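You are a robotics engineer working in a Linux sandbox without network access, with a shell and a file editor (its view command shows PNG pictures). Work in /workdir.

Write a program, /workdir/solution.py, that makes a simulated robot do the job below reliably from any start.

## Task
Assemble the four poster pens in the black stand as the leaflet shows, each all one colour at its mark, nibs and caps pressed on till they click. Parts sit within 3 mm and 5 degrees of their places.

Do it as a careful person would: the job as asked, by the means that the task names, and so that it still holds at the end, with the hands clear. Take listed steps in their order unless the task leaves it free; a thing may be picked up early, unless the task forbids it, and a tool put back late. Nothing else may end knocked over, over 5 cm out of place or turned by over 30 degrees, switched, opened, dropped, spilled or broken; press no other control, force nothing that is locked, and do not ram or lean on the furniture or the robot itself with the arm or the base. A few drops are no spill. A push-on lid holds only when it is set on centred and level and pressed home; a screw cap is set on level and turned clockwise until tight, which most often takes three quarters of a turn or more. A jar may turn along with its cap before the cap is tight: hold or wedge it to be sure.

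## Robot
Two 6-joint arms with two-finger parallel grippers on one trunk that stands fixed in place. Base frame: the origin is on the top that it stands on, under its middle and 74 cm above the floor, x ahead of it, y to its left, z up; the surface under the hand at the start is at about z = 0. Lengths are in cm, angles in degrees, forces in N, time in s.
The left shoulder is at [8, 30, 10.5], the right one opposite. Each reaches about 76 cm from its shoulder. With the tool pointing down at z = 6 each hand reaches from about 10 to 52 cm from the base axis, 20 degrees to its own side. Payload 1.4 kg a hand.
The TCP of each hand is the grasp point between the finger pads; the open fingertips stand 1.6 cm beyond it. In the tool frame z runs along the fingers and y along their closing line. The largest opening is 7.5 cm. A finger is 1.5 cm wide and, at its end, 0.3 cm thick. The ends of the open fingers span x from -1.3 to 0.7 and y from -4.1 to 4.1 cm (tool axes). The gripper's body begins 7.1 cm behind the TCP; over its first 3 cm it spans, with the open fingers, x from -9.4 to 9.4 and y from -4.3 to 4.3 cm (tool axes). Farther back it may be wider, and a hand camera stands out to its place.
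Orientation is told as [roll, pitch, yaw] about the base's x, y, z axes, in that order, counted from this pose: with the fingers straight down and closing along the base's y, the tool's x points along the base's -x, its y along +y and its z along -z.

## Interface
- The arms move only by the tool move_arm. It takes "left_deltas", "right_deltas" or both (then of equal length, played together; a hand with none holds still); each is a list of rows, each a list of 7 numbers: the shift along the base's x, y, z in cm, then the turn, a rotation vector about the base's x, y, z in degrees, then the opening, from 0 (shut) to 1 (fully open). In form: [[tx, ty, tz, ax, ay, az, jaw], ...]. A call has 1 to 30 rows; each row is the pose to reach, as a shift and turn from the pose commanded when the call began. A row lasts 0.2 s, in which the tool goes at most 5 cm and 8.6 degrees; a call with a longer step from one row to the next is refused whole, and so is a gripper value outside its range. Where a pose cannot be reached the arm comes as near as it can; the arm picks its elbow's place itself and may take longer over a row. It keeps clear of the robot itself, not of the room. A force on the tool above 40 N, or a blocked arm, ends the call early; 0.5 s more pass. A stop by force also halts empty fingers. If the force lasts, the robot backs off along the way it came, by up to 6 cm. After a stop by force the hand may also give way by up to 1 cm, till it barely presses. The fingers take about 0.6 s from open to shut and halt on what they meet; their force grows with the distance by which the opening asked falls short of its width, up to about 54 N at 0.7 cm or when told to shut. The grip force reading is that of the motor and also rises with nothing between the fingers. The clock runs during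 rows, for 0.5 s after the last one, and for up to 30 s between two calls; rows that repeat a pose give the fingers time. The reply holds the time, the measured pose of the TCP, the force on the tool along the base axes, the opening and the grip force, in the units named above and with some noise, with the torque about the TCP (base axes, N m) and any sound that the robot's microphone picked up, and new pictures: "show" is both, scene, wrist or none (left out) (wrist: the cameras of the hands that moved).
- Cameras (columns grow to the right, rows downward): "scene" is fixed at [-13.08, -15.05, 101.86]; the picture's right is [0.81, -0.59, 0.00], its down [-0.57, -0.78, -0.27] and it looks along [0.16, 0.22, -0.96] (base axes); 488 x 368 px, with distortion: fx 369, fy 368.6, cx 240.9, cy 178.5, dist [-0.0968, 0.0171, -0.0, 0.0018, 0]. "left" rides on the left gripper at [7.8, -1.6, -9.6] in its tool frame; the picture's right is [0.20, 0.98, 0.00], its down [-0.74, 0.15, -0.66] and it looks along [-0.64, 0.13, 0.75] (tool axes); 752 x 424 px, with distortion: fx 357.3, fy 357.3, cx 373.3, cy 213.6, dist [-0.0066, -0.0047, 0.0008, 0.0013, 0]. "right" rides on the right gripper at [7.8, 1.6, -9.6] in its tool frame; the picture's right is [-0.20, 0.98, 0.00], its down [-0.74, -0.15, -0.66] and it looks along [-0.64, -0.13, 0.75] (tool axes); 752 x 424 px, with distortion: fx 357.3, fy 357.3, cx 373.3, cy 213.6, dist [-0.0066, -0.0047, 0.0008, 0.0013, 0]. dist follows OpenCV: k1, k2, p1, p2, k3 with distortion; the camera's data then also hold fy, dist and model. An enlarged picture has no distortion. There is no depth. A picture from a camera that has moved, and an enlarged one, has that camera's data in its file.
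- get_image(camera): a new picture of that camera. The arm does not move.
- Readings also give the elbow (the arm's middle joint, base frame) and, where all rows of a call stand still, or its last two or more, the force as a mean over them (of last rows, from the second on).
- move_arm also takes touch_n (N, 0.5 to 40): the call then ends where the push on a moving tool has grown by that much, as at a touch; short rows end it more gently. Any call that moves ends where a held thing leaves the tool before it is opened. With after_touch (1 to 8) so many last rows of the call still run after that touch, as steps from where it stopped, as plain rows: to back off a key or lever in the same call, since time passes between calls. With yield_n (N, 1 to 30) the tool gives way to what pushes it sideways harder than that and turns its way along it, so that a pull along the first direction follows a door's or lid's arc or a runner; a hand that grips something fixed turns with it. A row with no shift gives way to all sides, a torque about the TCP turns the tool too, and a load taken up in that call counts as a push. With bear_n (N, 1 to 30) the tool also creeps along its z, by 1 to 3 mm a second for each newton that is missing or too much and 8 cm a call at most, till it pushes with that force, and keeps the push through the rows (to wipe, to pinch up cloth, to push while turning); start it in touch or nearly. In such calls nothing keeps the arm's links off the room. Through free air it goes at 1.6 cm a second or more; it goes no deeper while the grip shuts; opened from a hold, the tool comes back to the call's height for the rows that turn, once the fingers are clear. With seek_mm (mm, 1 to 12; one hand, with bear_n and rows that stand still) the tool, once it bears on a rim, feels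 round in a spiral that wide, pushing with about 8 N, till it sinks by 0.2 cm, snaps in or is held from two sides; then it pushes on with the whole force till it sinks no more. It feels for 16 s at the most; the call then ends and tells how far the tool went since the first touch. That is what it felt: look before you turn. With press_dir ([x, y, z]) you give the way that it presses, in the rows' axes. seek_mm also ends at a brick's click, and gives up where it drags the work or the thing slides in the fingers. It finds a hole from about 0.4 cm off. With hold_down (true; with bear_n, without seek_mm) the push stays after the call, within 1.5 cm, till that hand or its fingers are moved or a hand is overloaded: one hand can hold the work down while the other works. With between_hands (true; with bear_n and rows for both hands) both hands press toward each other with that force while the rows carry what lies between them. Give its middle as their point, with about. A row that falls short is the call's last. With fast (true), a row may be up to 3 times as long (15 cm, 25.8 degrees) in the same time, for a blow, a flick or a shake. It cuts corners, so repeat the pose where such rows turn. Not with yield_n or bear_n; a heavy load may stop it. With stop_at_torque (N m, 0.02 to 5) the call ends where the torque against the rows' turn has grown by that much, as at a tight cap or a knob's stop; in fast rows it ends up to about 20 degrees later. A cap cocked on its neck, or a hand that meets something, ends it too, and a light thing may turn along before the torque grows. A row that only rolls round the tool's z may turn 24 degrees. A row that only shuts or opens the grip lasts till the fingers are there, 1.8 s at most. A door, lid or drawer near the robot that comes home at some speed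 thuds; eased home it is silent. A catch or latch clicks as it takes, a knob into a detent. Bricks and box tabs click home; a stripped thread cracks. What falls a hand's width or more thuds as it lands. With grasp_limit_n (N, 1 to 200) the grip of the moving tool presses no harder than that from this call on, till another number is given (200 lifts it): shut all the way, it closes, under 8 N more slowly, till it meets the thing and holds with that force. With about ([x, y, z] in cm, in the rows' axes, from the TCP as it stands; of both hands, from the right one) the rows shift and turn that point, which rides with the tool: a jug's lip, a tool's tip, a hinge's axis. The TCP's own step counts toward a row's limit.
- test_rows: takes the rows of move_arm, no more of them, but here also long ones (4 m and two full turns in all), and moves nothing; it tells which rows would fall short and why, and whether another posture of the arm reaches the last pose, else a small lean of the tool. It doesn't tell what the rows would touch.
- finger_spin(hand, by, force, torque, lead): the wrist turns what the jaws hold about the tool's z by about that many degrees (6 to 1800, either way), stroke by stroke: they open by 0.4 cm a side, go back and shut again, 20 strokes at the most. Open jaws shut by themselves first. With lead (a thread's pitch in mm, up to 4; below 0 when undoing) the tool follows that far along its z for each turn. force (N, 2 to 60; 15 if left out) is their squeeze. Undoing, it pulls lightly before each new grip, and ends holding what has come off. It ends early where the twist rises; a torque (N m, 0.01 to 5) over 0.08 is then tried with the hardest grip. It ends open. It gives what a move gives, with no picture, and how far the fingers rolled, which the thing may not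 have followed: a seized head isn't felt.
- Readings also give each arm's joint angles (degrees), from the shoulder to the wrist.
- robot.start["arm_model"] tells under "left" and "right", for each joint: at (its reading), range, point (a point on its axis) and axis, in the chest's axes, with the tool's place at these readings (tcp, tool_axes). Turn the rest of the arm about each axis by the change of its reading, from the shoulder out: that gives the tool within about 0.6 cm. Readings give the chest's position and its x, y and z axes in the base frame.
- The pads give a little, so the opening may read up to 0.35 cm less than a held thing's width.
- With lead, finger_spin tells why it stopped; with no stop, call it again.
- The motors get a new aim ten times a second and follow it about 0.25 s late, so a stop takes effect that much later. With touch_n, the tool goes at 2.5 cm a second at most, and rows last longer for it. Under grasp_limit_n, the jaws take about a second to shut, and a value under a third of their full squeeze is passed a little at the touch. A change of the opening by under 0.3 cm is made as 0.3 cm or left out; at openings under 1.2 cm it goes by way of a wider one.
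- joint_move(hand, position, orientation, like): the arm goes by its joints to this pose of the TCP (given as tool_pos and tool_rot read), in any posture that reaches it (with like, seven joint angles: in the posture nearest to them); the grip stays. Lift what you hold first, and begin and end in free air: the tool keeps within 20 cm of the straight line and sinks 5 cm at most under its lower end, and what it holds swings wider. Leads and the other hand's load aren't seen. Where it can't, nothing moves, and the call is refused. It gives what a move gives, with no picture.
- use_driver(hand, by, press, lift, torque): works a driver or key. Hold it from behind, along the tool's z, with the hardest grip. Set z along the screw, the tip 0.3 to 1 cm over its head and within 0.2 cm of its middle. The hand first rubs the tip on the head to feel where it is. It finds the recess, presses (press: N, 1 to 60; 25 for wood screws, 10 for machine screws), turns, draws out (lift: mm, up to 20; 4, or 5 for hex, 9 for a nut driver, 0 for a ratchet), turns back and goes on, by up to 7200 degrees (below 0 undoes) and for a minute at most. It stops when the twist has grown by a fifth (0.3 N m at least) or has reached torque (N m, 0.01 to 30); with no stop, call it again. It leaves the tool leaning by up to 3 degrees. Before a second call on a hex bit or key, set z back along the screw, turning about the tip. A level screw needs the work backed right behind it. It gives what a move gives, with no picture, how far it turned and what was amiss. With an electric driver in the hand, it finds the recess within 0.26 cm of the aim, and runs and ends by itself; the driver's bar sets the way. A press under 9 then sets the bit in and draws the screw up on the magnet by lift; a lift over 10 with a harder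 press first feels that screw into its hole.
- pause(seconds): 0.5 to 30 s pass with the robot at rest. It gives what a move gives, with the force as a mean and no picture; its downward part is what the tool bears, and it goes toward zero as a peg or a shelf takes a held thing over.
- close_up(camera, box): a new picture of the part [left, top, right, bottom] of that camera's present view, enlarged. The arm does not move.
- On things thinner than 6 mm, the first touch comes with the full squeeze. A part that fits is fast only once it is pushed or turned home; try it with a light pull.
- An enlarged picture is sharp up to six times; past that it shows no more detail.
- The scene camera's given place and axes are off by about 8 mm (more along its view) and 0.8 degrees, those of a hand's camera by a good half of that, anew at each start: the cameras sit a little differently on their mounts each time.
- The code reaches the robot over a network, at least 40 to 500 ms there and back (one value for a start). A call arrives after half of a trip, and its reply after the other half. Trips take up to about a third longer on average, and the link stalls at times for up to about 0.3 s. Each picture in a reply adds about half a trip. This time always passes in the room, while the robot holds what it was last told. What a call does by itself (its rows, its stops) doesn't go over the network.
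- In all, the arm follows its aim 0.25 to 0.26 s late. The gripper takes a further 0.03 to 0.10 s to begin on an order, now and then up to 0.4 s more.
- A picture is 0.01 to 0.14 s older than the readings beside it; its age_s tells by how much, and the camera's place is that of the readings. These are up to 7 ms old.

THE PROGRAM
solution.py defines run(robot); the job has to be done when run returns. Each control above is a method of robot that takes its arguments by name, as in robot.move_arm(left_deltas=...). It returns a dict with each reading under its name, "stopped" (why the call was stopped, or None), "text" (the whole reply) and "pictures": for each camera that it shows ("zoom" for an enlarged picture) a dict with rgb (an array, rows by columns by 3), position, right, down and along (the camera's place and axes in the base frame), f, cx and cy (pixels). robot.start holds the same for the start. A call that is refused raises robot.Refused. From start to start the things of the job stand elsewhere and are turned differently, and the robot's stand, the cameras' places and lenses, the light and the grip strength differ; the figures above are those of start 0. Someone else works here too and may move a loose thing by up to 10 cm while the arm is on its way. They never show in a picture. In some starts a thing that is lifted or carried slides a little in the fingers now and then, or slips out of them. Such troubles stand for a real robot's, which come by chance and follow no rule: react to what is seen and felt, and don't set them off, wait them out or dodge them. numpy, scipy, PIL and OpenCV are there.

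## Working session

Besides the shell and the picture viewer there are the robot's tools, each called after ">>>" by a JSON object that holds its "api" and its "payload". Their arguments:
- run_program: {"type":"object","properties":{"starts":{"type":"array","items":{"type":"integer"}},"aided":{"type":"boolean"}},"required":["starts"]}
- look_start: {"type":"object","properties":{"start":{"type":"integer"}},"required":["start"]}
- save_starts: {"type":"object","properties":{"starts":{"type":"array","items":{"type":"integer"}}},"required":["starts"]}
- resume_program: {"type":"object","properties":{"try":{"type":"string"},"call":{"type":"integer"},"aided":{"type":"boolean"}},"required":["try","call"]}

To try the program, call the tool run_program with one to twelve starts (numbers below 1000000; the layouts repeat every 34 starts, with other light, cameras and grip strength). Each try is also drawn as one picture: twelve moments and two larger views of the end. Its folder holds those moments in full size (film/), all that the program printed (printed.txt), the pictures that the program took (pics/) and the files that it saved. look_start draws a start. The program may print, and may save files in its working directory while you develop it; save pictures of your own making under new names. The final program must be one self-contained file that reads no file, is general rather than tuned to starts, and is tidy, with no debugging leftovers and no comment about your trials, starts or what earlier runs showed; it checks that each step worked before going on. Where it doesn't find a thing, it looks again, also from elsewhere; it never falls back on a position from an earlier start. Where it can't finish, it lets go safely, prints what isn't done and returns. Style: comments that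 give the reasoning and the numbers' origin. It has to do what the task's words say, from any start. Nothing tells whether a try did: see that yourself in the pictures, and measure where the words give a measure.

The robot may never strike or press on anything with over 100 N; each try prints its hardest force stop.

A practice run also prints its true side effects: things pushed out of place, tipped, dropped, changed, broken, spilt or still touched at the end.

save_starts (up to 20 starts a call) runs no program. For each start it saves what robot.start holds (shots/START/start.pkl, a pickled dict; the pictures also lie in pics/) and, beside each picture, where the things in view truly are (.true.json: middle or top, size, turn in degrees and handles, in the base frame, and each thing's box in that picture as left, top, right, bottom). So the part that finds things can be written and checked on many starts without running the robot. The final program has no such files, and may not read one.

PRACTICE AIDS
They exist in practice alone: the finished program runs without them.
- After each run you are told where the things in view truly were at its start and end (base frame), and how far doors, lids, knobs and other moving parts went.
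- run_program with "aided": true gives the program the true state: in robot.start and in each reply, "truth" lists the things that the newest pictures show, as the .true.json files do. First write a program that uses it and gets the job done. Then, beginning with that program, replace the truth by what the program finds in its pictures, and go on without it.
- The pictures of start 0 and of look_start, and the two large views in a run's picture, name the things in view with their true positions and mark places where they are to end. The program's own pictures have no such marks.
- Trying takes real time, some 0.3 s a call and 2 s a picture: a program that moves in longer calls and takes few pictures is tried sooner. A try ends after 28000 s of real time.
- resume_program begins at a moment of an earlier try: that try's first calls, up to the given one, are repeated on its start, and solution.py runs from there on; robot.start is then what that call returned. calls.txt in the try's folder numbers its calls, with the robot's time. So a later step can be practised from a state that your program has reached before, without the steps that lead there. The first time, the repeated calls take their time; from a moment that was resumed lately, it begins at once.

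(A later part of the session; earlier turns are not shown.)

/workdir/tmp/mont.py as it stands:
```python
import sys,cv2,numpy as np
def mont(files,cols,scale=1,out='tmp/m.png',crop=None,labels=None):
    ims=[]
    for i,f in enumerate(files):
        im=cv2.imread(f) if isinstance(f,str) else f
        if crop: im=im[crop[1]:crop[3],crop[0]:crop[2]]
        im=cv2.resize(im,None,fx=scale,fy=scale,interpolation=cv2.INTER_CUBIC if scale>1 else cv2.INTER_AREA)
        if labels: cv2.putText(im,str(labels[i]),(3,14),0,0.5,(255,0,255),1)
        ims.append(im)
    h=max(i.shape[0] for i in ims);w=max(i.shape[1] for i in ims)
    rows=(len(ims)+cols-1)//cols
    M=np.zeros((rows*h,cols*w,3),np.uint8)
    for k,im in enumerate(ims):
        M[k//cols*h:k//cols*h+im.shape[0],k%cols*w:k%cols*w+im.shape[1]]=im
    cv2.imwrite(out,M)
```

```bash
cd /workdir; python3 -c "
import json,pickle
for i in range(10,34):
    T={}
    for c in ['scene','left','right']:
        for t in json.load(open(f'shots/{i}/pics/000_{c}.true.json'))['things']: T[t['name']]=t
    d=pickle.load(open(f'shots/{i}/start.pkl','rb'))
    def s(n):
        t=T.get(n)
        if not t: return '-'
        return f\"{t['centre'][0]:.0f},{t['centre'][1]:.0f} y{t['yaw']:.0f}\"
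    loose=[f\"{k[0]}{k.split()[-1]}({t['centre'][0]:.0f},{t['centre'][1]:.0f},{t['centre'][2]:.1f} T{t['tilt']})\" for k,t in T.items() if t.get('tilt',0)>3]
    print(i,'L',[round(x) for x in d['left_tool_pos']],round(d['left_tool_rot'][2]),'R',[round(x) for x in d['right_tool_pos']],'stand',s('iron pen stand'),'leaf',s('pen set leaflet'),'redbar',s('red pen barrel'),' '.join(loose), [t for k,t in T.items() if 'pen ' not in k and 'core' not in k and k!='barrel rack'])
print(T.get('barrel rack'))
"; grep -h -o '{"name": "[a-z ]*rack"[^}]*}' shots/*/pics/*.true.json | head -5
```

```text
10 L [30, 30, 13] 0 R [40, -30, 12] stand 20,9 y22 leaf - redbar 22,33 y-90 rcap(21,-0,1.0 T90) gcap(28,-20,1.0 T90) bnib(13,-12,0.7 T99) [{'name': 'teal t-shirt', 'centre': [43.3, -48.0, 3.0], 'corners': [[34.0, -38.5, 1.5], [42.3, -58.6, 1.3], [54.6, -51.6, 0.6], [43.4, -38.0, 0.9]], 'top_z': 8.8, 'own_corners': [[35.6, -45.9, 0.2], [42.2, -50.9, 0.5], [42.1, -56.6, 0.1], [37.8, -39.1, 0.1]], 'lies_open': 0.18, 'neck': [53.2, -50.5, 0.9], 'box': [-14, 20, 271, 304]}]
11 L [30, 30, 15] 0 R [40, -30, 12] stand 18,14 y10 leaf - redbar 22,33 y-90 rnib(17,-22,0.7 T99) ycap(30,-11,1.0 T90) gnib(11,-4,0.7 T99) gcap(18,-28,1.0 T90) []
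12 L [29, 37, 12] 0 R [40, -30, 12] stand 16,10 y16 leaf - redbar 22,33 y-90 ynib(11,-8,0.7 T99) gnib(14,0,0.7 T99) bnib(13,-13,1.2 T73) bcap(26,-10,1.0 T89) [{'name': 'teal t-shirt', 'centre': [43.3, -48.0, 3.0], 'corners': [[34.0, -38.5, 1.5], [42.3, -58.6, 1.3], [54.6, -51.6, 0.6], [43.4, -38.0, 0.9]], 'top_z': 8.8, 'own_corners': [[35.6, -45.9, 0.2], [42.2, -50.9, 0.5], [42.1, -56.6, 0.1], [37.8, -39.1, 0.1]], 'lies_open': 0.18, 'neck': [53.2, -50.5, 0.9], 'box': [-14, -6, 256, 298]}]
13 L [30, 30, 13] 0 R [40, -30, 13] stand 17,13 y35 leaf 42,14 y-86 redbar 22,33 y-91 rcap(25,-5,1.0 T90) gnib(12,-4,0.7 T99) []
14 L [30, 30, 12] 0 R [40, -30, 12] stand 18,13 y45 leaf - redbar 22,33 y-89 rcap(25,-4,1.9 T123) ynib(12,-11,0.7 T99) gcap(25,-18,1.9 T121) []
15 L [31, 30, 13] 0 R [40, -30, 13] stand 17,17 y-167 leaf - redbar 22,33 y-88 rcap(23,2,1.0 T89) ynib(11,-8,0.7 T99) gcap(25,-21,1.0 T90) bcap(27,-13,1.0 T90) [{'name': 'teal t-shirt', 'centre': [43.3, -48.0, 3.0], 'corners': [[34.0, -38.5, 1.5], [42.3, -58.6, 1.3], [54.6, -51.6, 0.6], [43.4, -38.0, 0.9]], 'top_z': 8.8, 'own_corners': [[35.6, -45.9, 0.2], [42.2, -50.9, 0.5], [42.1, -56.6, 0.1], [37.8, -39.1, 0.1]], 'lies_open': 0.18, 'neck': [53.2, -50.5, 0.9], 'box': [-10, 39, 280, 321]}]
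16 L [9, 64, 13] 0 R [40, -30, 12] stand 24,22 y-64 leaf - redbar 22,43 y-90 gcap(26,-18,1.0 T90) bnib(13,-4,0.7 T100) [{'name': 'teal t-shirt', 'centre': [43.3, -38.0, 3.0], 'corners': [[34.0, -28.5, 1.5], [42.3, -48.6, 1.3], [54.6, -41.6, 0.6], [43.4, -28.0, 0.9]], 'top_z': 8.8, 'own_corners': [[35.6, -35.9, 0.2], [42.2, -40.9, 0.5], [42.1, -46.6, 0.1], [37.8, -29.1, 0.1]], 'lies_open': 0.18, 'neck': [53.2, -40.5, 0.9], 'box': [96, -7, 414, 273]}]
17 L [30, 30, 14] 0 R [40, -30, 12] stand 16,13 y-150 leaf - redbar 22,33 y-90 rnib(12,-20,0.7 T100) []
18 L [30, 30, 13] 0 R [40, -30, 12] stand 16,47 y-9 leaf - redbar 22,63 y-90 rcap(21,30,1.0 T90) ynib(12,19,0.7 T100) ycap(33,16,1.0 T90) bcap(18,20,2.4 T90) [{'name': 'teal t-shirt', 'centre': [43.3, -18.0, 3.0], 'corners': [[34.0, -8.5, 1.5], [42.3, -28.6, 1.3], [54.6, -21.6, 0.6], [43.4, -8.0, 0.9]], 'top_z': 8.8, 'own_corners': [[35.6, -15.9, 0.2], [42.2, -20.9, 0.5], [42.1, -26.6, 0.1], [37.8, -9.1, 0.1]], 'lies_open': 0.18, 'neck': [53.2, -20.5, 0.9], 'box': [399, -7, 765, 256]}]
19 L [30, 30, 14] 0 R [40, -30, 12] stand 21,13 y26 leaf - redbar 22,33 y-90 rcap(28,-3,1.0 T90) ycap(23,-13,2.4 T90) gnib(11,-5,0.7 T100) bnib(11,-15,0.7 T99) bcap(20,-8,2.4 T90) [{'name': 'teal t-shirt', 'centre': [43.3, -48.0, 3.0], 'corners': [[34.0, -38.5, 1.5], [42.3, -58.6, 1.3], [54.6, -51.6, 0.6], [43.4, -38.0, 0.9]], 'top_z': 8.8, 'own_corners': [[35.6, -45.9, 0.2], [42.2, -50.9, 0.5], [42.1, -56.6, 0.1], [37.8, -39.1, 0.1]], 'lies_open': 0.18, 'neck': [53.2, -50.5, 0.9], 'box': [-14, 4, 265, 302]}]
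20 L [30, 30, 13] 0 R [40, -30, 12] stand 21,7 y-12 leaf - redbar 22,34 y-89 rcap(27,-5,1.0 T90) ycap(22,-15,2.4 T90) gcap(18,-24,1.0 T90) []
21 L [7, 57, 12] 0 R [39, -30, 13] stand 22,32 y3 leaf - redbar 22,53 y-90 rnib(13,-0,1.3 T69) gnib(12,16,0.7 T99) gcap(33,2,1.0 T90) []
22 L [30, 30, 13] 0 R [40, -30, 12] stand 16,15 y-161 leaf - redbar 22,33 y-93 rnib(14,-23,0.7 T100) rcap(28,-6,1.0 T90) ycap(27,-17,1.0 T90) gcap(18,-19,2.4 T89) bnib(11,-12,0.7 T99) []
23 L [30, 30, 14] 0 R [40, -30, 12] stand 22,15 y34 leaf - redbar 22,33 y-90 rcap(23,-4,2.3 T90) ynib(13,-6,0.7 T99) gnib(19,-1,0.7 T100) bnib(12,-14,0.7 T99) bcap(26,-12,1.0 T89) [{'name': 'teal t-shirt', 'centre': [43.3, -48.0, 3.0], 'corners': [[34.0, -38.5, 1.5], [42.3, -58.6, 1.3], [54.6, -51.6, 0.6], [43.4, -38.0, 0.9]], 'top_z': 8.8, 'own_corners': [[35.6, -45.9, 0.2], [42.2, -50.9, 0.5], [42.1, -56.6, 0.1], [37.8, -39.1, 0.1]], 'lies_open': 0.18, 'neck': [53.2, -50.5, 0.9], 'box': [-14, 17, 277, 298]}]
24 L [31, 30, 12] 0 R [40, -30, 12] stand 19,10 y-13 leaf - redbar 22,33 y-90 rcap(18,-5,2.4 T90) gnib(11,-4,0.7 T99) gcap(23,-24,1.0 T90) bnib(13,-11,0.7 T100) []
25 L [30, 30, 13] 0 R [40, -30, 12] stand 20,13 y9 leaf - redbar 22,33 y-90 gnib(12,-4,0.7 T99) []
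26 L [31, 30, 12] 0 R [40, -30, 12] stand 18,15 y-162 leaf - redbar - rnib(11,-16,0.7 T100) ycap(23,-12,2.4 T89) gnib(14,-1,0.7 T100) gcap(24,-25,1.0 T89) bcap(18,-5,2.4 T90) [{'name': 'teal t-shirt', 'centre': [43.3, -48.0, 3.0], 'corners': [[34.0, -38.5, 1.5], [42.3, -58.6, 1.3], [54.6, -51.6, 0.6], [43.4, -38.0, 0.9]], 'top_z': 8.8, 'own_corners': [[35.6, -45.9, 0.2], [42.2, -50.9, 0.5], [42.1, -56.6, 0.1], [37.8, -39.1, 0.1]], 'lies_open': 0.18, 'neck': [53.2, -50.5, 0.9], 'box': [-14, 18, 273, 311]}]
27 L [7, 57, 12] 0 R [40, -30, 12] stand 23,33 y-63 leaf - redbar 22,53 y-91 rnib(16,-3,0.7 T100) ynib(13,9,0.7 T99) ycap(20,6,2.4 T90) gnib(13,16,0.7 T99) bnib(12,2,0.7 T99) []
28 L [31, 30, 12] 0 R [40, -30, 12] stand 18,13 y50 leaf - redbar 22,34 y-88 rcap(21,-2,2.4 T90) gnib(12,-3,0.7 T99) [{'name': 'teal t-shirt', 'centre': [43.3, -48.0, 3.0], 'corners': [[34.0, -38.5, 1.5], [42.3, -58.6, 1.3], [54.6, -51.6, 0.6], [43.4, -38.0, 0.9]], 'top_z': 8.8, 'own_corners': [[35.6, -45.9, 0.2], [42.2, -50.9, 0.5], [42.1, -56.6, 0.1], [37.8, -39.1, 0.1]], 'lies_open': 0.18, 'neck': [53.2, -50.5, 0.9], 'box': [-15, -1, 278, 292]}]
29 L [30, 30, 13] 0 R [40, -30, 12] stand 18,12 y172 leaf 44,22 y-92 redbar 22,33 y-93 rnib(20,-22,0.7 T100) ynib(11,-8,0.7 T100) gnib(14,-0,0.7 T99) []
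30 L [30, 30, 13] 0 R [40, -30, 13] stand 19,14 y-131 leaf - redbar 22,33 y-90 rcap(19,-4,2.4 T90) gnib(12,-6,0.7 T100) []
31 L [31, 30, 13] 0 R [40, -30, 13] stand 19,12 y13 leaf 44,4 y-84 redbar 22,33 y-90 rcap(24,6,1.0 T90) gnib(13,-6,1.3 T68) bnib(11,-14,0.7 T99) bcap(30,-2,1.0 T90) [{'name': 'teal t-shirt', 'centre': [43.3, -48.0, 3.0], 'corners': [[34.0, -38.5, 1.5], [42.3, -58.6, 1.3], [54.6, -51.6, 0.6], [43.4, -38.0, 0.9]], 'top_z': 8.8, 'own_corners': [[35.6, -45.9, 0.2], [42.2, -50.9, 0.5], [42.1, -56.6, 0.1], [37.8, -39.1, 0.1]], 'lies_open': 0.18, 'neck': [53.2, -50.5, 0.9], 'box': [-14, 24, 269, 315]}]
32 L [29, 37, 12] 0 R [40, -30, 12] stand 16,12 y-59 leaf - redbar 22,33 y-90 rcap(25,-2,1.0 T90) ynib(11,-11,0.7 T100) gcap(30,-20,1.0 T90) []
33 L [9, 64, 13] 0 R [40, -30, 13] stand 16,15 y-179 leaf - redbar 22,43 y-90 rnib(19,-12,1.3 T71) rcap(23,9,1.0 T90) gcap(20,-8,2.4 T90) bnib(12,-8,0.7 T100) []
None
{"name": "barrel rack", "centre": [19.0, 35.5, 1.2], "size": [19.0, 9.5, 2.4], "yaw": -90.0, "tilt": 0, "foot_top_z": [0.0, 2.4], "box": [571, -6, 721, 26]}
{"name": "barrel rack", "centre": [19.0, 35.5, 1.2], "size": [19.0, 9.5, 2.4], "yaw": -90.0, "tilt": 0, "foot_top_z": [0.0, 2.4]}
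{"name": "barrel rack", "centre": [19.0, 35.5, 1.2], "size": [19.0, 9.5, 2.4], "yaw": -90.0, "tilt": 0, "foot_top_z": [0.0, 2.4], "box": [131, 87, 186, 147]}
{"name": "barrel rack", "centre": [19.0, 35.5, 1.2], "size": [19.0, 9.5, 2.4], "yaw": -90.0, "tilt": 0, "foot_top_z": [0.0, 2.4], "box": [623, -6, 684, 5]}
{"name": "barrel rack", "centre": [19.0, 35.5, 1.2], "size": [19.0, 9.5, 2.4], "yaw": -90.0, "tilt": 0, "foot_top_z": [0.0, 2.4]}
```

>>> {"api": "look_start", "payload": {"start": 9}}

```text
time_s: 0.0
left_tool_pos: [29.81, 24.34, 12.41]
left_tool_rot: [-0.2, 0.4, 0.0]
left_ft_force: [0.4, -0.1, -0.6]
left_ft_torque: [-0.01, -0.04, 0.01]
left_gripper_width: 7.49
left_gripper_force: 0.1
left_joint angles: [11.2, 3.8, 0.0, 101.0, 75.6, 89.7, 11.2]
left_elbow: [9.69, 29.29, 36.8]
right_tool_pos: [39.63, -29.68, 12.27]
right_tool_rot: [0.2, 1.5, 0.0]
right_ft_force: [-0.4, -0.2, 1.0]
right_ft_torque: [-0.01, -0.02, -0.02]
right_gripper_width: 7.49
right_gripper_force: 0.0
right_joint angles: [0.4, 25.9, 0.0, 73.6, 82.1, 89.8, 0.4]
right_elbow: [19.51, -29.89, 34.29]
chest position: [-0.01, -0.0, 10.51]
chest axes: [[1.0, 0.0, 0.0], [0.0, 1.0, 0.0], [0.0, 0.0, 1.0]]
pictures: runs/003_start9/pics/000_scene.png, runs/003_start9/pics/000_right.png, runs/003_start9/pics/000_left.png
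```

View /workdir/runs/003_start9/pics/000_scene.png

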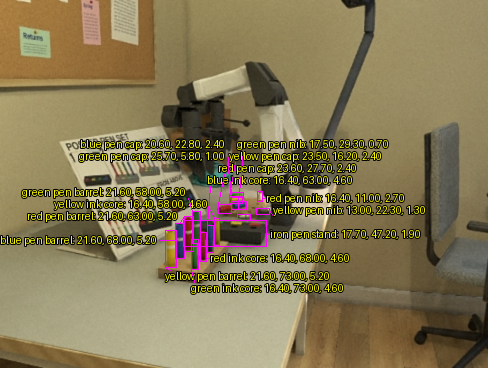

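```bash
cd /workdir; cat > solution.py <<'E'
def run(robot):
    for box in ([230,0,420,200],[250,10,350,110],[300,60,410,160],[230,70,330,170],[290,120,390,220],[170,140,260,240],[240,190,360,320],[130,70,215,165]):
        r=robot.close_up(camera="scene",box=box)
        print(r["text"]); p=r["pictures"]["zoom"]; print({k:(v if k!='rgb' else v.shape) for k,v in p.items()})
    print([m for m in dir(robot) if not m.startswith('_')])
E
```

```text
(no output)
```

>>> {"api": "run_program", "payload": {"starts": [17]}}

```text
start 17: the program ran to its end; ended at 1 s after 8 calls; force stops 0; side effects: none; picture: runs/004_start17/film.png
truly, at the start (base frame, cm): iron pen stand middle [15.5, 12.7, 1.9], turned -150.0 degrees; red pen barrel middle [21.6, 33.0, 5.2], turned -90.0 degrees; red ink core middle [16.4, 38.0, 4.6], turned -90.0 degrees; yellow pen barrel middle [21.6, 43.0, 5.2], turned -90.0 degrees; yellow ink core middle [16.4, 28.0, 4.6], turned -90.0 degrees; green pen barrel middle [21.6, 28.0, 5.2], turned -90.0 degrees; blue pen barrel middle [21.6, 38.0, 5.2], turned -90.0 degrees; blue ink core middle [16.4, 33.0, 4.6], turned -90.0 degrees; red pen nib middle [12.3, -19.6, 0.7], turned -138.0 degrees; red pen cap middle [21.6, -4.0, 3.4], turned -90.0 degrees; yellow pen nib middle [16.4, -9.0, 2.7], turned -90.0 degrees; yellow pen cap middle [21.6, -14.0, 3.4], turned -90.0 degrees; green pen nib middle [16.4, -4.0, 2.7], turned -90.0 degrees; green pen cap middle [21.6, -19.0, 3.4], turned -90.0 degrees; blue pen nib middle [16.4, -14.0, 2.7], turned -90.0 degrees; blue pen cap middle [21.6, -9.0, 3.4], turned -90.0 degrees
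truly, at the end (base frame, cm): iron pen stand middle [15.5, 12.7, 1.9], turned -150.0 degrees; red pen barrel middle [21.6, 33.0, 5.2], turned -90.0 degrees; red ink core middle [16.4, 38.0, 4.6], turned -90.0 degrees; yellow pen barrel middle [21.6, 43.0, 5.2], turned -90.0 degrees; yellow ink core middle [16.4, 28.0, 4.6], turned -90.0 degrees; green pen barrel middle [21.6, 28.0, 5.2], turned -90.0 degrees; blue pen barrel middle [21.6, 38.0, 5.2], turned -90.0 degrees; blue ink core middle [16.4, 33.0, 4.6], turned -90.0 degrees; red pen nib middle [12.3, -19.6, 0.7], turned -138.0 degrees; red pen cap middle [21.6, -4.0, 3.4], turned -90.0 degrees; yellow pen nib middle [16.4, -9.0, 2.7], turned -90.0 degrees; yellow pen cap middle [21.6, -14.0, 3.4], turned -90.0 degrees; green pen nib middle [16.4, -4.0, 2.7], turned -90.0 degrees; green pen cap middle [21.6, -19.0, 3.4], turned -90.0 degrees; blue pen nib middle [16.4, -14.0, 2.7], turned -90.0 degrees; blue pen cap middle [21.6, -9.0, 3.4], turned -90.0 degrees
1.81 times; it has an f, cx and cy of its own
{'position': array([-20.72, -37.18,  89.39]), 'right': array([ 0.7324, -0.6808,  0.    ]), 'down': array([-0.5543, -0.5964, -0.5805]), 'along': array([ 0.3952,  0.4252, -0.8142]), 'f': 836.4, 'cx': 87.5, 'cy': 332.8, 'age_s': 0.043, 'rgb': (372, 488, 3)}
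3.62 times; it has an f, cx and cy of its own
{'position': array([-20.72, -37.18,  89.39]), 'right': array([ 0.7324, -0.6808,  0.    ]), 'down': array([-0.5543, -0.5964, -0.5805]), 'along': array([ 0.3952,  0.4252, -0.8142]), 'f': 1669.3, 'cx': 27.0, 'cy': 620.7, 'age_s': 0.046, 'rgb': (372, 488, 3)}
3.64 times; it has an f, cx and cy of its own
{'position': array([-20.72, -37.18,  89.39]), 'right': array([ 0.7324, -0.6808,  0.    ]), 'down': array([-0.5543, -0.5964, -0.5805]), 'along': array([ 0.3952,  0.4252, -0.8142]), 'f': 1680.6, 'cx': -176.8, 'cy': 439.7, 'age_s': 0.049, 'rgb': (372, 488, 3)}
3.69 times; it has an f, cx and cy of its own
{'position': array([-20.72, -37.18,  89.39]), 'right': array([ 0.7324, -0.6808,  0.    ]), 'down': array([-0.5543, -0.5964, -0.5805]), 'along': array([ 0.3952,  0.4252, -0.8142]), 'f': 1702.1, 'cx': 98.7, 'cy': 403.8, 'age_s': 0.039, 'rgb': (372, 488, 3)}
3.68 times; it has an f, cx and cy of its own
{'position': array([-20.72, -37.18,  89.39]), 'right': array([ 0.7324, -0.6808,  0.    ]), 'down': array([-0.5543, -0.5964, -0.5805]), 'along': array([ 0.3952,  0.4252, -0.8142]), 'f': 1699.2, 'cx': -123.6, 'cy': 217.8, 'age_s': 0.052, 'rgb': (372, 488, 3)}
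3.70 times; it has an f, cx and cy of its own
{'position': array([-20.72, -37.18,  89.39]), 'right': array([ 0.7324, -0.6808,  0.    ]), 'down': array([-0.5543, -0.5964, -0.5805]), 'along': array([ 0.3952,  0.4252, -0.8142]), 'f': 1709.4, 'cx': 340.5, 'cy': 143.2, 'age_s': 0.032, 'rgb': (372, 488, 3)}
2.82 times; it has an f, cx and cy of its own
{'position': array([-20.72, -37.18,  89.39]), 'right': array([ 0.7324, -0.6808,  0.    ]), 'down': array([-0.5543, -0.5964, -0.5805]), 'along': array([ 0.3952,  0.4252, -0.8142]), 'f': 1300.4, 'cx': 75.2, 'cy': -32.6, 'age_s': 0.045, 'rgb': (372, 488, 3)}
3.87 times; it has an f, cx and cy of its own
{'position': array([-20.72, -37.18,  89.39]), 'right': array([ 0.7324, -0.6808,  0.    ]), 'down': array([-0.5543, -0.5964, -0.5805]), 'along': array([ 0.3952,  0.4252, -0.8142]), 'f': 1784.3, 'cx': 511.1, 'cy': 424.7, 'age_s': 0.048, 'rgb': (372, 488, 3)}
['Refused', 'start']
```

```bash
cd /workdir; ls runs/004_start17 runs/004_start17/pics; cat runs/004_start17/calls.txt; head -20 runs/004_start17/printed.txt; python3 -c "
import sys,glob;sys.path.insert(0,'tmp')
from mont import *
f=sorted(glob.glob('runs/004_start17/pics/*zoom*.png'))
mont(f,4,1,'tmp/m1.png')
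"
```

```text
runs/004_start17:
calls.txt
film
film.png
pics
printed.txt
solution.py

runs/004_start17/pics:
000_left.json
000_left.png
000_right.json
000_right.png
000_scene.json
000_scene.png
001_zoom.json
001_zoom.png
002_zoom.json
002_zoom.png
003_zoom.json
003_zoom.png
004_zoom.json
004_zoom.png
005_zoom.json
005_zoom.png
006_zoom.json
006_zoom.png
007_zoom.json
007_zoom.png
008_zoom.json
008_zoom.png
1 0.1 s close_up
2 0.1 s close_up
3 0.2 s close_up
4 0.3 s close_up
5 0.4 s close_up
6 0.5 s close_up
7 0.6 s close_up
8 0.6 s close_up
1.81 times; it has an f, cx and cy of its own
{'position': array([-20.72, -37.18,  89.39]), 'right': array([ 0.7324, -0.6808,  0.    ]), 'down': array([-0.5543, -0.5964, -0.5805]), 'along': array([ 0.3952,  0.4252, -0.8142]), 'f': 836.4, 'cx': 87.5, 'cy': 332.8, 'age_s': 0.043, 'rgb': (372, 488, 3)}
3.62 times; it has an f, cx and cy of its own
{'position': array([-20.72, -37.18,  89.39]), 'right': array([ 0.7324, -0.6808,  0.    ]), 'down': array([-0.5543, -0.5964, -0.5805]), 'along': array([ 0.3952,  0.4252, -0.8142]), 'f': 1669.3, 'cx': 27.0, 'cy': 620.7, 'age_s': 0.046, 'rgb': (372, 488, 3)}
3.64 times; it has an f, cx and cy of its own
{'position': array([-20.72, -37.18,  89.39]), 'right': array([ 0.7324, -0.6808,  0.    ]), 'down': array([-0.5543, -0.5964, -0.5805]), 'along': array([ 0.3952,  0.4252, -0.8142]), 'f': 1680.6, 'cx': -176.8, 'cy': 439.7, 'age_s': 0.049, 'rgb': (372, 488, 3)}
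3.69 times; it has an f, cx and cy of its own
{'position': array([-20.72, -37.18,  89.39]), 'right': array([ 0.7324, -0.6808,  0.    ]), 'down': array([-0.5543, -0.5964, -0.5805]), 'along': array([ 0.3952,  0.4252, -0.8142]), 'f': 1702.1, 'cx': 98.7, 'cy': 403.8, 'age_s': 0.039, 'rgb': (372, 488, 3)}
3.68 times; it has an f, cx and cy of its own
{'position': array([-20.72, -37.18,  89.39]), 'right': array([ 0.7324, -0.6808,  0.    ]), 'down': array([-0.5543, -0.5964, -0.5805]), 'along': array([ 0.3952,  0.4252, -0.8142]), 'f': 1699.2, 'cx': -123.6, 'cy': 217.8, 'age_s': 0.052, 'rgb': (372, 488, 3)}
3.70 times; it has an f, cx and cy of its own
{'position': array([-20.72, -37.18,  89.39]), 'right': array([ 0.7324, -0.6808,  0.    ]), 'down': array([-0.5543, -0.5964, -0.5805]), 'along': array([ 0.3952,  0.4252, -0.8142]), 'f': 1709.4, 'cx': 340.5, 'cy': 143.2, 'age_s': 0.032, 'rgb': (372, 488, 3)}
2.82 times; it has an f, cx and cy of its own
{'position': array([-20.72, -37.18,  89.39]), 'right': array([ 0.7324, -0.6808,  0.    ]), 'down': array([-0.5543, -0.5964, -0.5805]), 'along': array([ 0.3952,  0.4252, -0.8142]), 'f': 1300.4, 'cx': 75.2, 'cy': -32.6, 'age_s': 0.045, 'rgb': (372, 488, 3)}
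3.87 times; it has an f, cx and cy of its own
{'position': array([-20.72, -37.18,  89.39]), 'right': array([ 0.7324, -0.6808,  0.    ]), 'down': array([-0.5543, -0.5964, -0.5805]), 'along': array([ 0.3952,  0.4252, -0.8142]), 'f': 1784.3, 'cx': 511.1, 'cy': 424.7, 'age_s': 0.048, 'rgb': (372, 488, 3)}
['Refused', 'start']
```

View /workdir/tmp/m1.png

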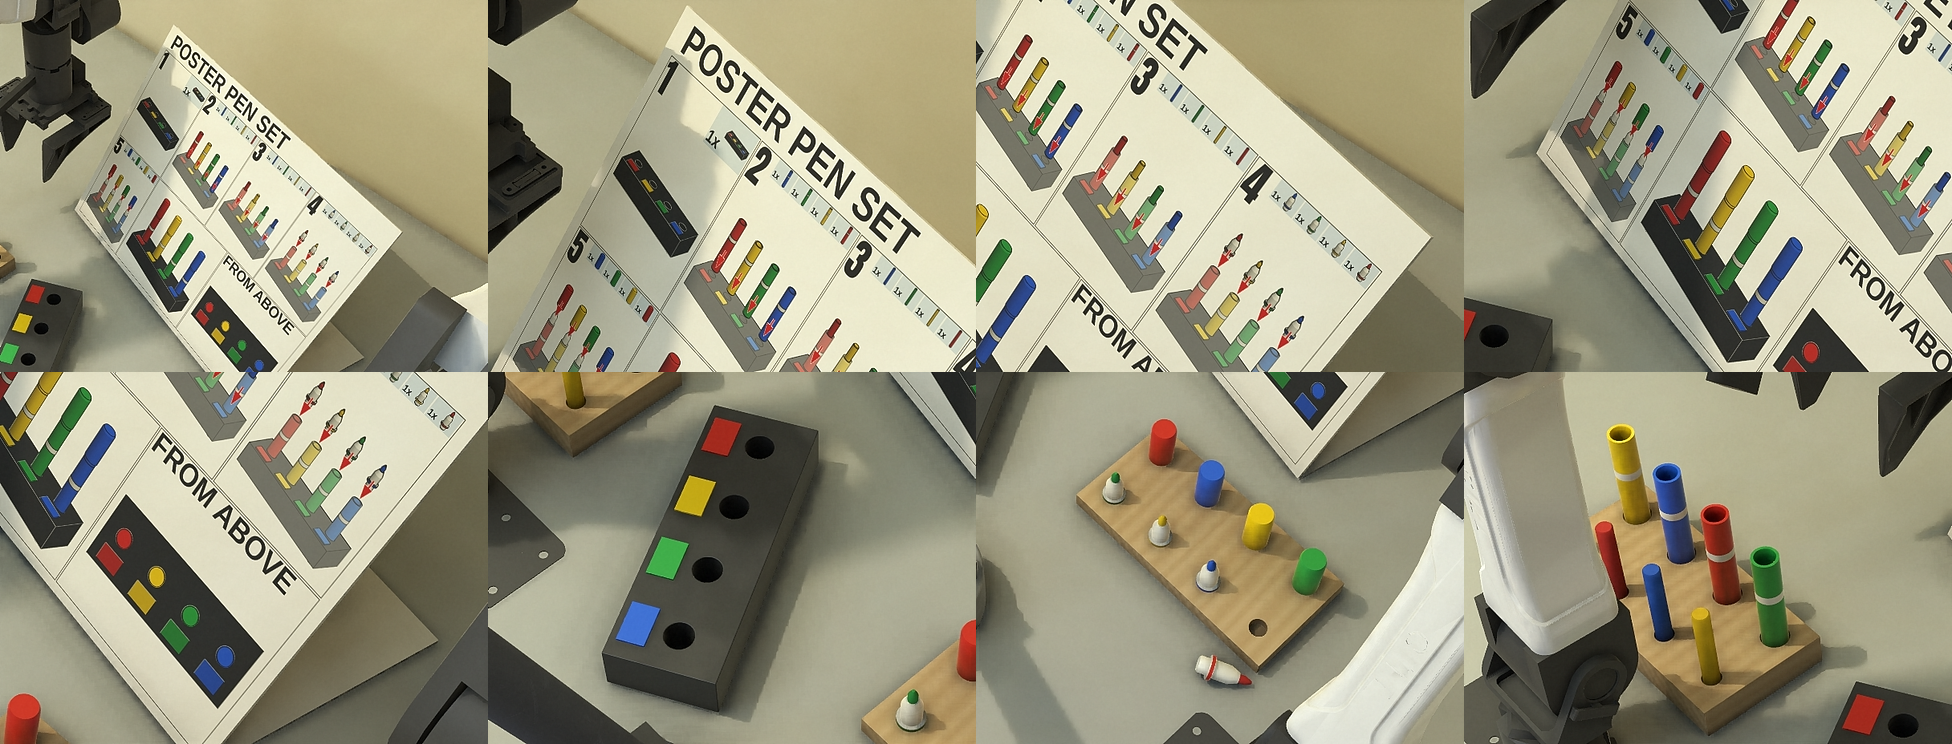

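```bash
cd /workdir; cat > tmp/k.py <<'E'
import pickle,numpy as np
from scipy.spatial.transform import Rotation as Ro
np.set_printoptions(precision=3,suppress=True,linewidth=160)
for h in ['left','right']:
  acc=[]
  for s in range(34):
    d=pickle.load(open(f'shots/{s}/start.pkl','rb'))
    m=d['arm_model'][h]
    idx=[0,1,3,4,5,6]
    P=np.array(m['point'])[idx];A=np.array(m['axis'])[idx];q=np.array(m['at'])[idx]
    tcp=np.array(m['tcp']);R=np.array(m['tool_axes']).T
    q0=np.array([0,0,90,90,90,0.])
    for j in range(6):
        r=Ro.from_rotvec(A[j]/np.linalg.norm(A[j])*np.radians(q0[j]-q[j])).as_matrix()
        P[j+1:]=(P[j+1:]-P[j])@r.T+P[j];A[j+1:]=A[j+1:]@r.T;tcp=r@(tcp-P[j])+P[j];R=r@R
    c=d['pictures'][h]
    Rt=Ro.from_euler('xyz',d[h+'_tool_rot'],degrees=True).as_matrix()@np.diag([-1,1,-1])
    cp=Rt.T@(c['position']-d[h+'_tool_pos']);cR=Rt.T@np.array([c['right'],c['down'],c['along']]).T
    acc.append(np.r_[P.ravel(),tcp,R.ravel(),cp,cR.T.ravel(),c['f'],c['cx'],c['cy'],d['chest position']])
    if s<3: print(c['f'],c['fy'],c['cx'],c['cy'],c['dist'],c['rgb'].shape,cp,d['pictures']['scene']['rgb'].shape,d['pictures']['scene']['model'])
  acc=np.array(acc);print(h);print(acc.mean(0).reshape(-1,3).T);print(acc.std(0).reshape(-1,3).T)
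E
python3 tmp/k.py
```

```text
357.3 357.3 373.3 213.6 [-0.007 -0.005  0.001  0.001  0.   ] (424, 752, 3) [ 7.698 -1.67  -9.646] (368, 488, 3) radial
357.3 357.3 373.3 213.6 [-0.007 -0.005  0.001  0.001  0.   ] (424, 752, 3) [ 7.767 -1.747 -9.644] (368, 488, 3) radial
357.3 357.3 373.3 213.6 [-0.007 -0.005  0.001  0.001  0.   ] (424, 752, 3) [ 7.8   -1.716 -9.635] (368, 488, 3) radial
left
[[  6.      8.      8.     32.5    36.451  32.5    28.101  -1.     -0.      0.      7.822   0.203  -0.739  -0.643 357.3    -0.001]
 [ 30.     29.997  29.999  29.998  30.     30.     30.001   0.      1.     -0.     -1.64    0.979   0.153   0.133 373.3     0.003]
 [ -4.09   -0.     26.405  32.403  25.004  21.474   8.373  -0.     -0.     -1.     -9.639  -0.     -0.657   0.754 213.6    10.502]]
[[0.    0.001 0.003 0.003 0.003 0.003 0.003 0.    0.    0.    0.084 0.001 0.001 0.001 0.    0.01 ]
 [0.    0.002 0.003 0.003 0.003 0.003 0.003 0.    0.    0.    0.081 0.    0.001 0.001 0.    0.01 ]
 [0.    0.    0.003 0.003 0.004 0.003 0.003 0.    0.    0.    0.014 0.001 0.001 0.001 0.    0.009]]
357.3 357.3 373.3 213.6 [-0.007 -0.005  0.001  0.001  0.   ] (424, 752, 3) [ 7.844  1.704 -9.592] (368, 488, 3) radial
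357.3 357.3 373.3 213.6 [-0.007 -0.005  0.001  0.001  0.   ] (424, 752, 3) [ 7.845  1.714 -9.612] (368, 488, 3) radial
357.3 357.3 373.3 213.6 [-0.007 -0.005  0.001  0.001  0.   ] (424, 752, 3) [ 7.791  1.69  -9.627] (368, 488, 3) radial
right
[[  6.      8.      7.999  32.498  36.449  32.499  28.1    -1.     -0.     -0.      7.816  -0.203  -0.739  -0.643 357.3    -0.001]
 [-30.    -29.995 -29.997 -29.997 -30.001 -29.999 -29.999   0.      1.      0.      1.628   0.979  -0.153  -0.133 373.3     0.003]
 [ -4.09   -0.     26.403  32.404  25.003  21.473   8.374   0.     -0.     -1.     -9.595  -0.     -0.657   0.754 213.6    10.502]]
[[0.    0.    0.003 0.003 0.003 0.002 0.003 0.    0.    0.    0.057 0.001 0.001 0.001 0.    0.01 ]
 [0.    0.002 0.003 0.003 0.002 0.003 0.003 0.    0.    0.    0.051 0.    0.001 0.001 0.    0.01 ]
 [0.    0.    0.003 0.003 0.004 0.003 0.003 0.    0.    0.    0.016 0.001 0.001 0.001 0.    0.009]]
```

```bash
cd /workdir; mkdir -p dev; cat > dev/base.py <<'E'
import numpy as np, cv2, pickle, time
from scipy.spatial.transform import Rotation as Ro
np.set_printoptions(precision=2,suppress=True,linewidth=170)
DOWN=np.diag([-1.,1.,-1.])
def rx(a): a=np.radians(a);c,s=np.cos(a),np.sin(a);return np.array([[1,0,0],[0,c,-s],[0,s,c]])
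def ry(a): a=np.radians(a);c,s=np.cos(a),np.sin(a);return np.array([[c,0,s],[0,1,0],[-s,0,c]])
def rz(a): a=np.radians(a);c,s=np.cos(a),np.sin(a);return np.array([[c,-s,0],[s,c,0],[0,0,1]])
def rvec(R): return Ro.from_matrix(R).as_rotvec(degrees=True)
def rmat(v): return Ro.from_rotvec(v,degrees=True).as_matrix()
BASE={'left':np.array([6,30,10.5]),'right':np.array([6,-30,10.5])}
FA=np.hypot(24.5,6);FO=np.degrees(np.arctan2(6,24.5));WT=np.array([4.4,0,16.63])
LIM={'left':np.array([[-173,148],[-88,118],[2,175],[-88,88],[-88,88],[-118,118.]]),'right':np.array([[-148,173],[-88,118],[2,175],[-88,88],[-88,88],[-118,118.]])}
def canon(h,j):
    s=1 if h=='left' else -1
    return np.array([-s*j[0],j[1],j[3],j[4],s*(j[5]-90),s*j[6]])
def fk(h,q):
    d=lambda a:np.array([np.sin(np.radians(a)),0,np.cos(np.radians(a))])
    th=q[1]+q[2]+q[3]
    W=np.array([2,0,0])+26.4*d(q[1])+FA*d(q[1]+q[2]-FO)+7.4*d(th)
    R=rz(q[0])@ry(th-180)@rx(q[4])@rz(q[5])@DOWN
    return BASE[h]+rz(q[0])@W+R@WT,R
def ik(h,p,R):
    W=p-R@WT-BASE[h]
    q1=np.degrees(np.arctan2(W[1],W[0]))
    M=rz(-q1)@R@DOWN
    a,q5,q6=Ro.from_matrix(M).as_euler('YXZ',degrees=True)
    th=a+180
    u=np.hypot(W[0],W[1])-2-7.4*np.sin(np.radians(th));v=W[2]-7.4*np.cos(np.radians(th))
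    D=np.hypot(u,v);c=(D*D-26.4**2-FA**2)/(2*26.4*FA)
    if abs(c)>1: return None
    e=np.arccos(c)
    q2=np.degrees(np.arctan2(u,v)-np.arctan2(FA*np.sin(e),26.4+FA*np.cos(e)))
    q3=np.degrees(e)+FO
    return np.array([q1,q2,q3,th-q2-q3,q5,q6])
def margin(h,q): return -99 if q is None else min((q-LIM[h][:,0]).min(),(LIM[h][:,1]-q).min())
def pose(r,h): return np.array(r[h+'_tool_pos']),Ro.from_euler('xyz',r[h+'_tool_rot'],degrees=True).as_matrix()@DOWN
CAMP={'left':np.array([7.82,-1.63,-9.62]),'right':np.array([7.82,1.63,-9.62])}
CAMR={'left':np.array([[.203,.979,0],[-.739,.153,-.657],[-.643,.133,.754]]).T,'right':np.array([[-.203,.979,0],[-.739,-.153,-.657],[-.643,-.133,.754]]).T}
class Dev:
    def __init__(s,robot):
        s.robot=robot;s.r=robot.start;s.log=[];s.cmd={h:pose(s.r,h) for h in BASE};s.jaw={h:min(1,s.r[h+'_gripper_width']/7.5) for h in BASE};s.n=0
    def call(s,name,**kw):
        r=getattr(s.robot,name)(**kw);s.n+=1
        s.log.append(dict(n=s.n,name=name,kw=kw,cmd=dict(s.cmd),r={k:(v if k!='pictures' else {c:{a:b for a,b in p.items() if a!='rgb'} for c,p in v.items()}) for k,v in r.items()}))
        if 'left_tool_pos' in r: s.r=r
        return r
    def save(s): pickle.dump(s.log,open('log.pkl','wb'))
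    def rows(s,h,poses,jaw=None,**kw):
        if jaw is not None: s.jaw[h]=jaw
        for i in range(0,len(poses),30):
            p0,R0=s.cmd[h]
            rows=[[*map(float,p-p0),*map(float,rvec(R@R0.T)),float(s.jaw[h])] for p,R in poses[i:i+30]]
            s.cmd[h]=poses[i:i+30][-1]
            r=s.call('move_arm',**{h+'_deltas':rows},**kw)
            if r['stopped']: print('STOP',r['stopped']);break
        return r
    def line(s,h,p,R=None,step=2.,hold=0,**kw):
        p0,R0=s.cmd[h];R=R0 if R is None else R;p=np.array(p,float);v=rvec(R@R0.T)
        n=int(max(1,np.ceil(np.linalg.norm(p-p0)/step),np.ceil(np.linalg.norm(v)/7)))
        return s.rows(h,[(p0+(p-p0)*t,rmat(v*t)@R0) for t in np.arange(1,n+1)/n]+[(p,R)]*hold,**kw)
    def joint(s,h,q,**kw):
        q0=ik(h,*s.cmd[h]);q=np.array(q,float);n=1
        while True:
            P=[fk(h,q0+(q-q0)*t) for t in np.arange(n+1)/n]
            if all(np.linalg.norm(a[0]-b[0])<3.5 and np.linalg.norm(rvec(a[1]@b[1].T))<8 for a,b in zip(P,P[1:])): break
            n+=1
        return s.rows(h,P[1:],**kw)
    def zoom(s,h,pt,z):
        p,R=pose(s.r,h);c=CAMR[h].T@(R.T@(np.array(pt)-p)-CAMP[h]);u=373.3+357.3*c[0]/c[2];v=213.6+357.3*c[1]/c[2]
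        return s.zoompx(h,u,v,z)
    def zoompx(s,h,u,v,z):
        w,hh=376/z,212/z;u=np.clip(u,w,752-w);v=np.clip(v,hh,424-hh)
        return s.call('close_up',camera=h,box=[int(u-w),int(v-hh),int(u+w),int(v+hh)])
def lookpose(h,target,dist,elev,az):
    """camera at dist from target, looking along azimuth az, elev degrees below horizontal"""
    al=rz(az)@np.array([np.cos(np.radians(elev)),0,-np.sin(np.radians(elev))])
    R=rz(az)@ry(elev-49)@DOWN
    c=np.array(target)-dist*(R@CAMR[h][:,2])
    return c-R@CAMP[h],R
E
cat > dev/mk.sh <<'E'
#!/bin/bash
cat dev/base.py "$@" > solution.py
E
chmod +x dev/mk.sh
cat > tmp/t.py <<'E'
exec(open('dev/base.py').read())
for s in [0,2,9]:
  d=pickle.load(open(f'shots/{s}/start.pkl','rb'))
  for h in BASE:
    q=canon(h,d[h+'_joint angles']);p,R=fk(h,q);p2,R2=pose(d,h)
    print(q,p-p2,rvec(R@R2.T),ik(h,p2,R2)-q)
for h,t,dist,el,az in [('left',(15.5,12.7,3.8),22,60,-60),('left',(15.5,12.7,3.8),20,75,-60),('left',(15.5,12.7,3.8),22,45,-60),('right',(19,-11,2),22,60,60),('right',(19,-11,2),22,45,60),('right',(19,-11,2),22,80,60),('right',(16,12,4),22,45,80),('right',(16,12,4),25,20,80)]:
    p,R=lookpose(h,t,dist,el,az);q=ik(h,p,R);print(h,p,q,margin(h,q))
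E
python3 tmp/t.py
```

```text
[-0.5  4.1 97.5 79.1  0.1  0.5] [0.01 0.02 0.02] [ 0.01 -0.1  -0.1 ] [-0.02  0.07 -0.01  0.04 -0.01  0.12]
[ 0.4 25.8 73.7 81.9  0.3 -0.3] [-0.    0.02  0.01] [-0.01  0.    0.  ] [-0.03  0.    0.01 -0.02  0.01  0.03]
[ 75.9  -0.1 104.3  75.4   0.3 -75.7] [-0.01  0.01  0.01] [ 0.06 -0.01  0.  ] [-0.03  0.05 -0.02  0.03 -0.01  0.02]
[ 0.4 25.6 73.5 82.2  0.3 -0.4] [-0.03  0.02  0.01] [-0.01  0.    0.  ] [-0.04  0.06 -0.06 -0.01  0.01  0.04]
[-11.2   3.8 101.   75.6  -0.3  11.2] [ 0.03 -0.02 -0.02] [-0.02  0.05  0.  ] [ 0.01 -0.11  0.06  0.    0.03 -0.01]
[ 0.4 25.9 73.6 82.1  0.2 -0.4] [-0.01  0.   -0.05] [-0.01  0.1   0.  ] [-0.01 -0.06 -0.04 -0.01  0.01  0.01]
left [11.94 16.28 11.85] [-64.4   -7.22 115.74  82.45  -0.84   4.32] 5.553967012979797
left [13.54 14.04 10.92] [-62.88  12.14 104.73  89.1   -1.26   2.59] -1.0988327242805696
left [10.98 17.94 10.31] [-66.07 -25.77 128.82  72.98   0.42   6.05] 15.023443299901516
right [ 15.44 -14.58  10.05] [ 58.96   0.21 112.92  77.87  -0.2    1.02] 10.125878476369863
right [ 14.48 -16.24   8.51] [ 58.63 -18.07 128.23  65.85   0.1    1.36] 22.153852842972128
right [ 16.96 -11.94  11.23] [59.21 23.61 91.88 95.51 -0.41  0.68] -7.508788620579111
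right [13.54  5.53 10.51] [78.18 26.6  75.61 73.79  0.13  1.82] 14.208917372698735
right [12.3   0.78  8.07] [ 78.19  -6.52 122.89  34.64   0.88   1.58] 52.10586618200594
```

```bash
cd /workdir; cat > dev/e1.py <<'E'
def run(robot):
    d=Dev(robot)
    def go(h,p,R,tag=''):
        q=ik(h,p,R);assert margin(h,q)>0,(tag,q)
        r=d.joint(h,q);r=d.line(h,p,R,show='wrist');a,b=pose(r,h)
        print(d.n,tag,h,'q',q,'err',a-p,rvec(b@R.T),'F',r[h+'_ft_force'])
        return r
    S=(15.5,12.7,3.8)
    d.line('left',[27,26,16],DOWN);d.line('right',[30,-25,15],DOWN)
    r=go('right',*lookpose('right',(19,-11,2),22,60,60));print(r['text'])
    d.zoom('right',(16.4,-9,3),6);d.zoom('right',(21.6,-9,3.4),6)
    go('right',*lookpose('right',(12.3,-19.6,1),19,65,70))
    d.zoom('right',(12.3,-19.6,1),5)
    d.line('right',d.cmd['right'][0]+[3,0,4])
    go('right',*lookpose('right',(20,25,14),42,0,70),'see gripper')
    d.zoom('right',(28,26,22),2)
    for k,R in enumerate([rz(60)@DOWN,rz(-30)@DOWN,rz(-110)@DOWN]):
        go('left',np.array([24,16,15.]),R)
        d.call('get_image',camera='right');d.zoom('right',(24,16,22),2.);d.zoom('right',(24,16,16),5.)
    go('right',np.array([28,-20,14.]),rz(30)@DOWN)
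    for dist,el,az in [(22,60,-60),(20,70,-60),(22,45,-60),(22,55,-30),(22,55,-100),(22,55,-130),(18,55,-150),(20,50,10)]:
        p,R=lookpose('left',S,dist,el,az)
        if margin('left',ik('left',p,R))<1: print('skip',dist,el,az);continue
        go('left',p,R);d.zoom('left',S,2)
    d.save()
E
dev/mk.sh dev/e1.py
```

```text
(no output)
```

>>> {"api": "run_program", "payload": {"starts": [17]}}

```text
start 17: the program ran to its end; ended at 50 s after 54 calls; force stops 0; side effects: none; picture: runs/005_start17/film.png
truly, at the start (base frame, cm): iron pen stand middle [15.5, 12.7, 1.9], turned -150.0 degrees; red pen barrel middle [21.6, 33.0, 5.2], turned -90.0 degrees; red ink core middle [16.4, 38.0, 4.6], turned -90.0 degrees; yellow pen barrel middle [21.6, 43.0, 5.2], turned -90.0 degrees; yellow ink core middle [16.4, 28.0, 4.6], turned -90.0 degrees; green pen barrel middle [21.6, 28.0, 5.2], turned -90.0 degrees; blue pen barrel middle [21.6, 38.0, 5.2], turned -90.0 degrees; blue ink core middle [16.4, 33.0, 4.6], turned -90.0 degrees; red pen nib middle [12.3, -19.6, 0.7], turned -138.0 degrees; red pen cap middle [21.6, -4.0, 3.4], turned -90.0 degrees; yellow pen nib middle [16.4, -9.0, 2.7], turned -90.0 degrees; yellow pen cap middle [21.6, -14.0, 3.4], turned -90.0 degrees; green pen nib middle [16.4, -4.0, 2.7], turned -90.0 degrees; green pen cap middle [21.6, -19.0, 3.4], turned -90.0 degrees; blue pen nib middle [16.4, -14.0, 2.7], turned -90.0 degrees; blue pen cap middle [21.6, -9.0, 3.4], turned -90.0 degrees
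truly, at the end (base frame, cm): iron pen stand middle [15.5, 12.7, 1.9], turned -150.0 degrees; red pen barrel middle [21.6, 33.0, 5.2], turned -90.0 degrees; red ink core middle [16.4, 38.0, 4.6], turned -90.0 degrees; yellow pen barrel middle [21.6, 43.0, 5.2], turned -90.0 degrees; yellow ink core middle [16.4, 28.0, 4.6], turned -90.0 degrees; green pen barrel middle [21.6, 28.0, 5.2], turned -90.0 degrees; green ink core middle [16.4, 43.0, 4.6], turned -90.0 degrees; blue pen barrel middle [21.6, 38.0, 5.2], turned -90.0 degrees; blue ink core middle [16.4, 33.0, 4.6], turned -90.0 degrees; red pen nib middle [12.3, -19.6, 0.7], turned -138.0 degrees; red pen cap middle [21.6, -4.0, 3.4], turned -90.0 degrees; yellow pen nib middle [16.4, -9.0, 2.7], turned -90.0 degrees; yellow pen cap middle [21.6, -14.0, 3.4], turned -90.0 degrees; green pen nib middle [16.4, -4.0, 2.7], turned -90.0 degrees; green pen cap middle [21.6, -19.0, 3.4], turned -90.0 degrees; blue pen nib middle [16.4, -14.0, 2.7], turned -90.0 degrees
01] [-0.16  0.32 -0.64] F [-0.3, 0.9, -0.3]
time_s: 5.8
left_tool_pos: [27.3, 26.2, 15.96]
left_tool_rot: [-0.1, 0.3, -0.3]
left_ft_force: [0.3, 0.7, -0.6]
left_mean force: [0.62, 0.0, 0.67]
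left_ft_torque: [-0.01, -0.03, 0.0]
left_gripper_width: 7.5
left_gripper_force: 0.0
left_joint angles: [8.4, -2.0, 0.0, 98.8, 83.5, 89.9, 8.1]
left_elbow: [7.12, 29.79, 36.88]
right_tool_pos: [15.5, -14.49, 10.06]
right_tool_rot: [0.2, 11.3, 59.4]
right_ft_force: [-0.3, 0.9, -0.3]
right_mean force: [0.46, 0.35, 0.35]
right_ft_torque: [0.0, -0.02, 0.02]
right_gripper_width: 7.5
right_gripper_force: 0.0
right_joint angles: [58.7, 0.7, 0.0, 112.5, 78.1, 90.0, -0.7]
right_elbow: [7.2, -28.0, 36.89]
right joints allow a turn about the tool's z of: [120.0, -120.0]
chest position: [0.0, -0.0, 10.51]
chest axes: [[1.0, 0.0, 0.0], [0.0, 1.0, 0.0], [0.0, 0.0, 1.0]]
8  right q [ 65.29 -13.5  134.67  74.78  -1.3    4.52] err [0.76 1.99 0.86] [ 1.06 -0.31 -2.73] F [1.0, 0.2, 0.4]
12 see gripper right q [ 98.67 -28.12 132.7   30.15 -21.23 -19.73] err [1.17 1.51 0.74] [ 1.39  1.62 -0.75] F [0.0, 0.9, 0.5]
15  left q [-26.77  -9.76 107.8   81.95   0.    86.77] err [ 0.05  0.07 -0.11] [-0.04  0.14 -0.3 ] F [1.4, -0.7, 0.5]
20  left q [-36.6    0.08  98.84  81.08   0.     6.6 ] err [-0.09  0.07 -0.08] [0.05 0.09 0.4 ] F [0.2, 0.4, 0.1]
25  left q [-47.71  -5.67 104.29  81.38   0.   -62.29] err [ 0.06 -0.1   0.02] [-0.32  0.01  0.5 ] F [0.2, 1.0, -0.3]
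30  right q [25.3   2.93 98.18 78.89  0.    4.7 ] err [0.95 1.72 0.74] [ 1.12 -0.98 -1.99] F [-1.1, -0.4, -0.1]
32  left q [-64.4   -7.22 115.74  82.45  -0.84   4.32] err [ 0.01 -0.09  0.04] [-0.21 -0.23 -0.32] F [0.8, -0.8, 0.0]
35  left q [-63.07   6.63 108.94  85.4   -1.1    2.87] err [-0.07  0.04  0.08] [ 0.01 -0.42 -0.04] F [-0.5, 1.6, 0.2]
38  left q [-66.07 -25.77 128.82  72.98   0.42   6.05] err [ 0.   -0.22  0.01] [-0.01  0.22 -0.11] F [0.6, 0.5, 0.3]
41  left q [-63.48 -12.34 119.39  77.96  -3.31  33.34] err [ 0.04  0.05 -0.21] [-0.01 -0.22 -0.41] F [-1.1, 1.1, -0.3]
44  left q [-65.23 -15.74 121.93  78.75   3.42 -34.62] err [ 0.11 -0.11  0.08] [-0.21 -0.06  0.29] F [1.0, -1.3, 0.6]
47  left q [-64.23 -17.96 123.42  77.     5.47 -65.65] err [-0.01  0.02  0.09] [0.05 0.22 0.12] F [-0.2, -1.0, -0.4]
50  left q [-69.62 -16.51 129.88  67.63   5.92 -80.32] err [-0.03  0.06  0.19] [-0.36  0.02  0.57] F [1.2, 0.4, 0.2]
53  left q [-62.82 -14.01 124.18  70.12  -0.96  72.81] err [ 0.13  0.04 -0.11] [ 0.13 -0.18 -0.5 ] F [0.1, -0.6, -0.6]
```

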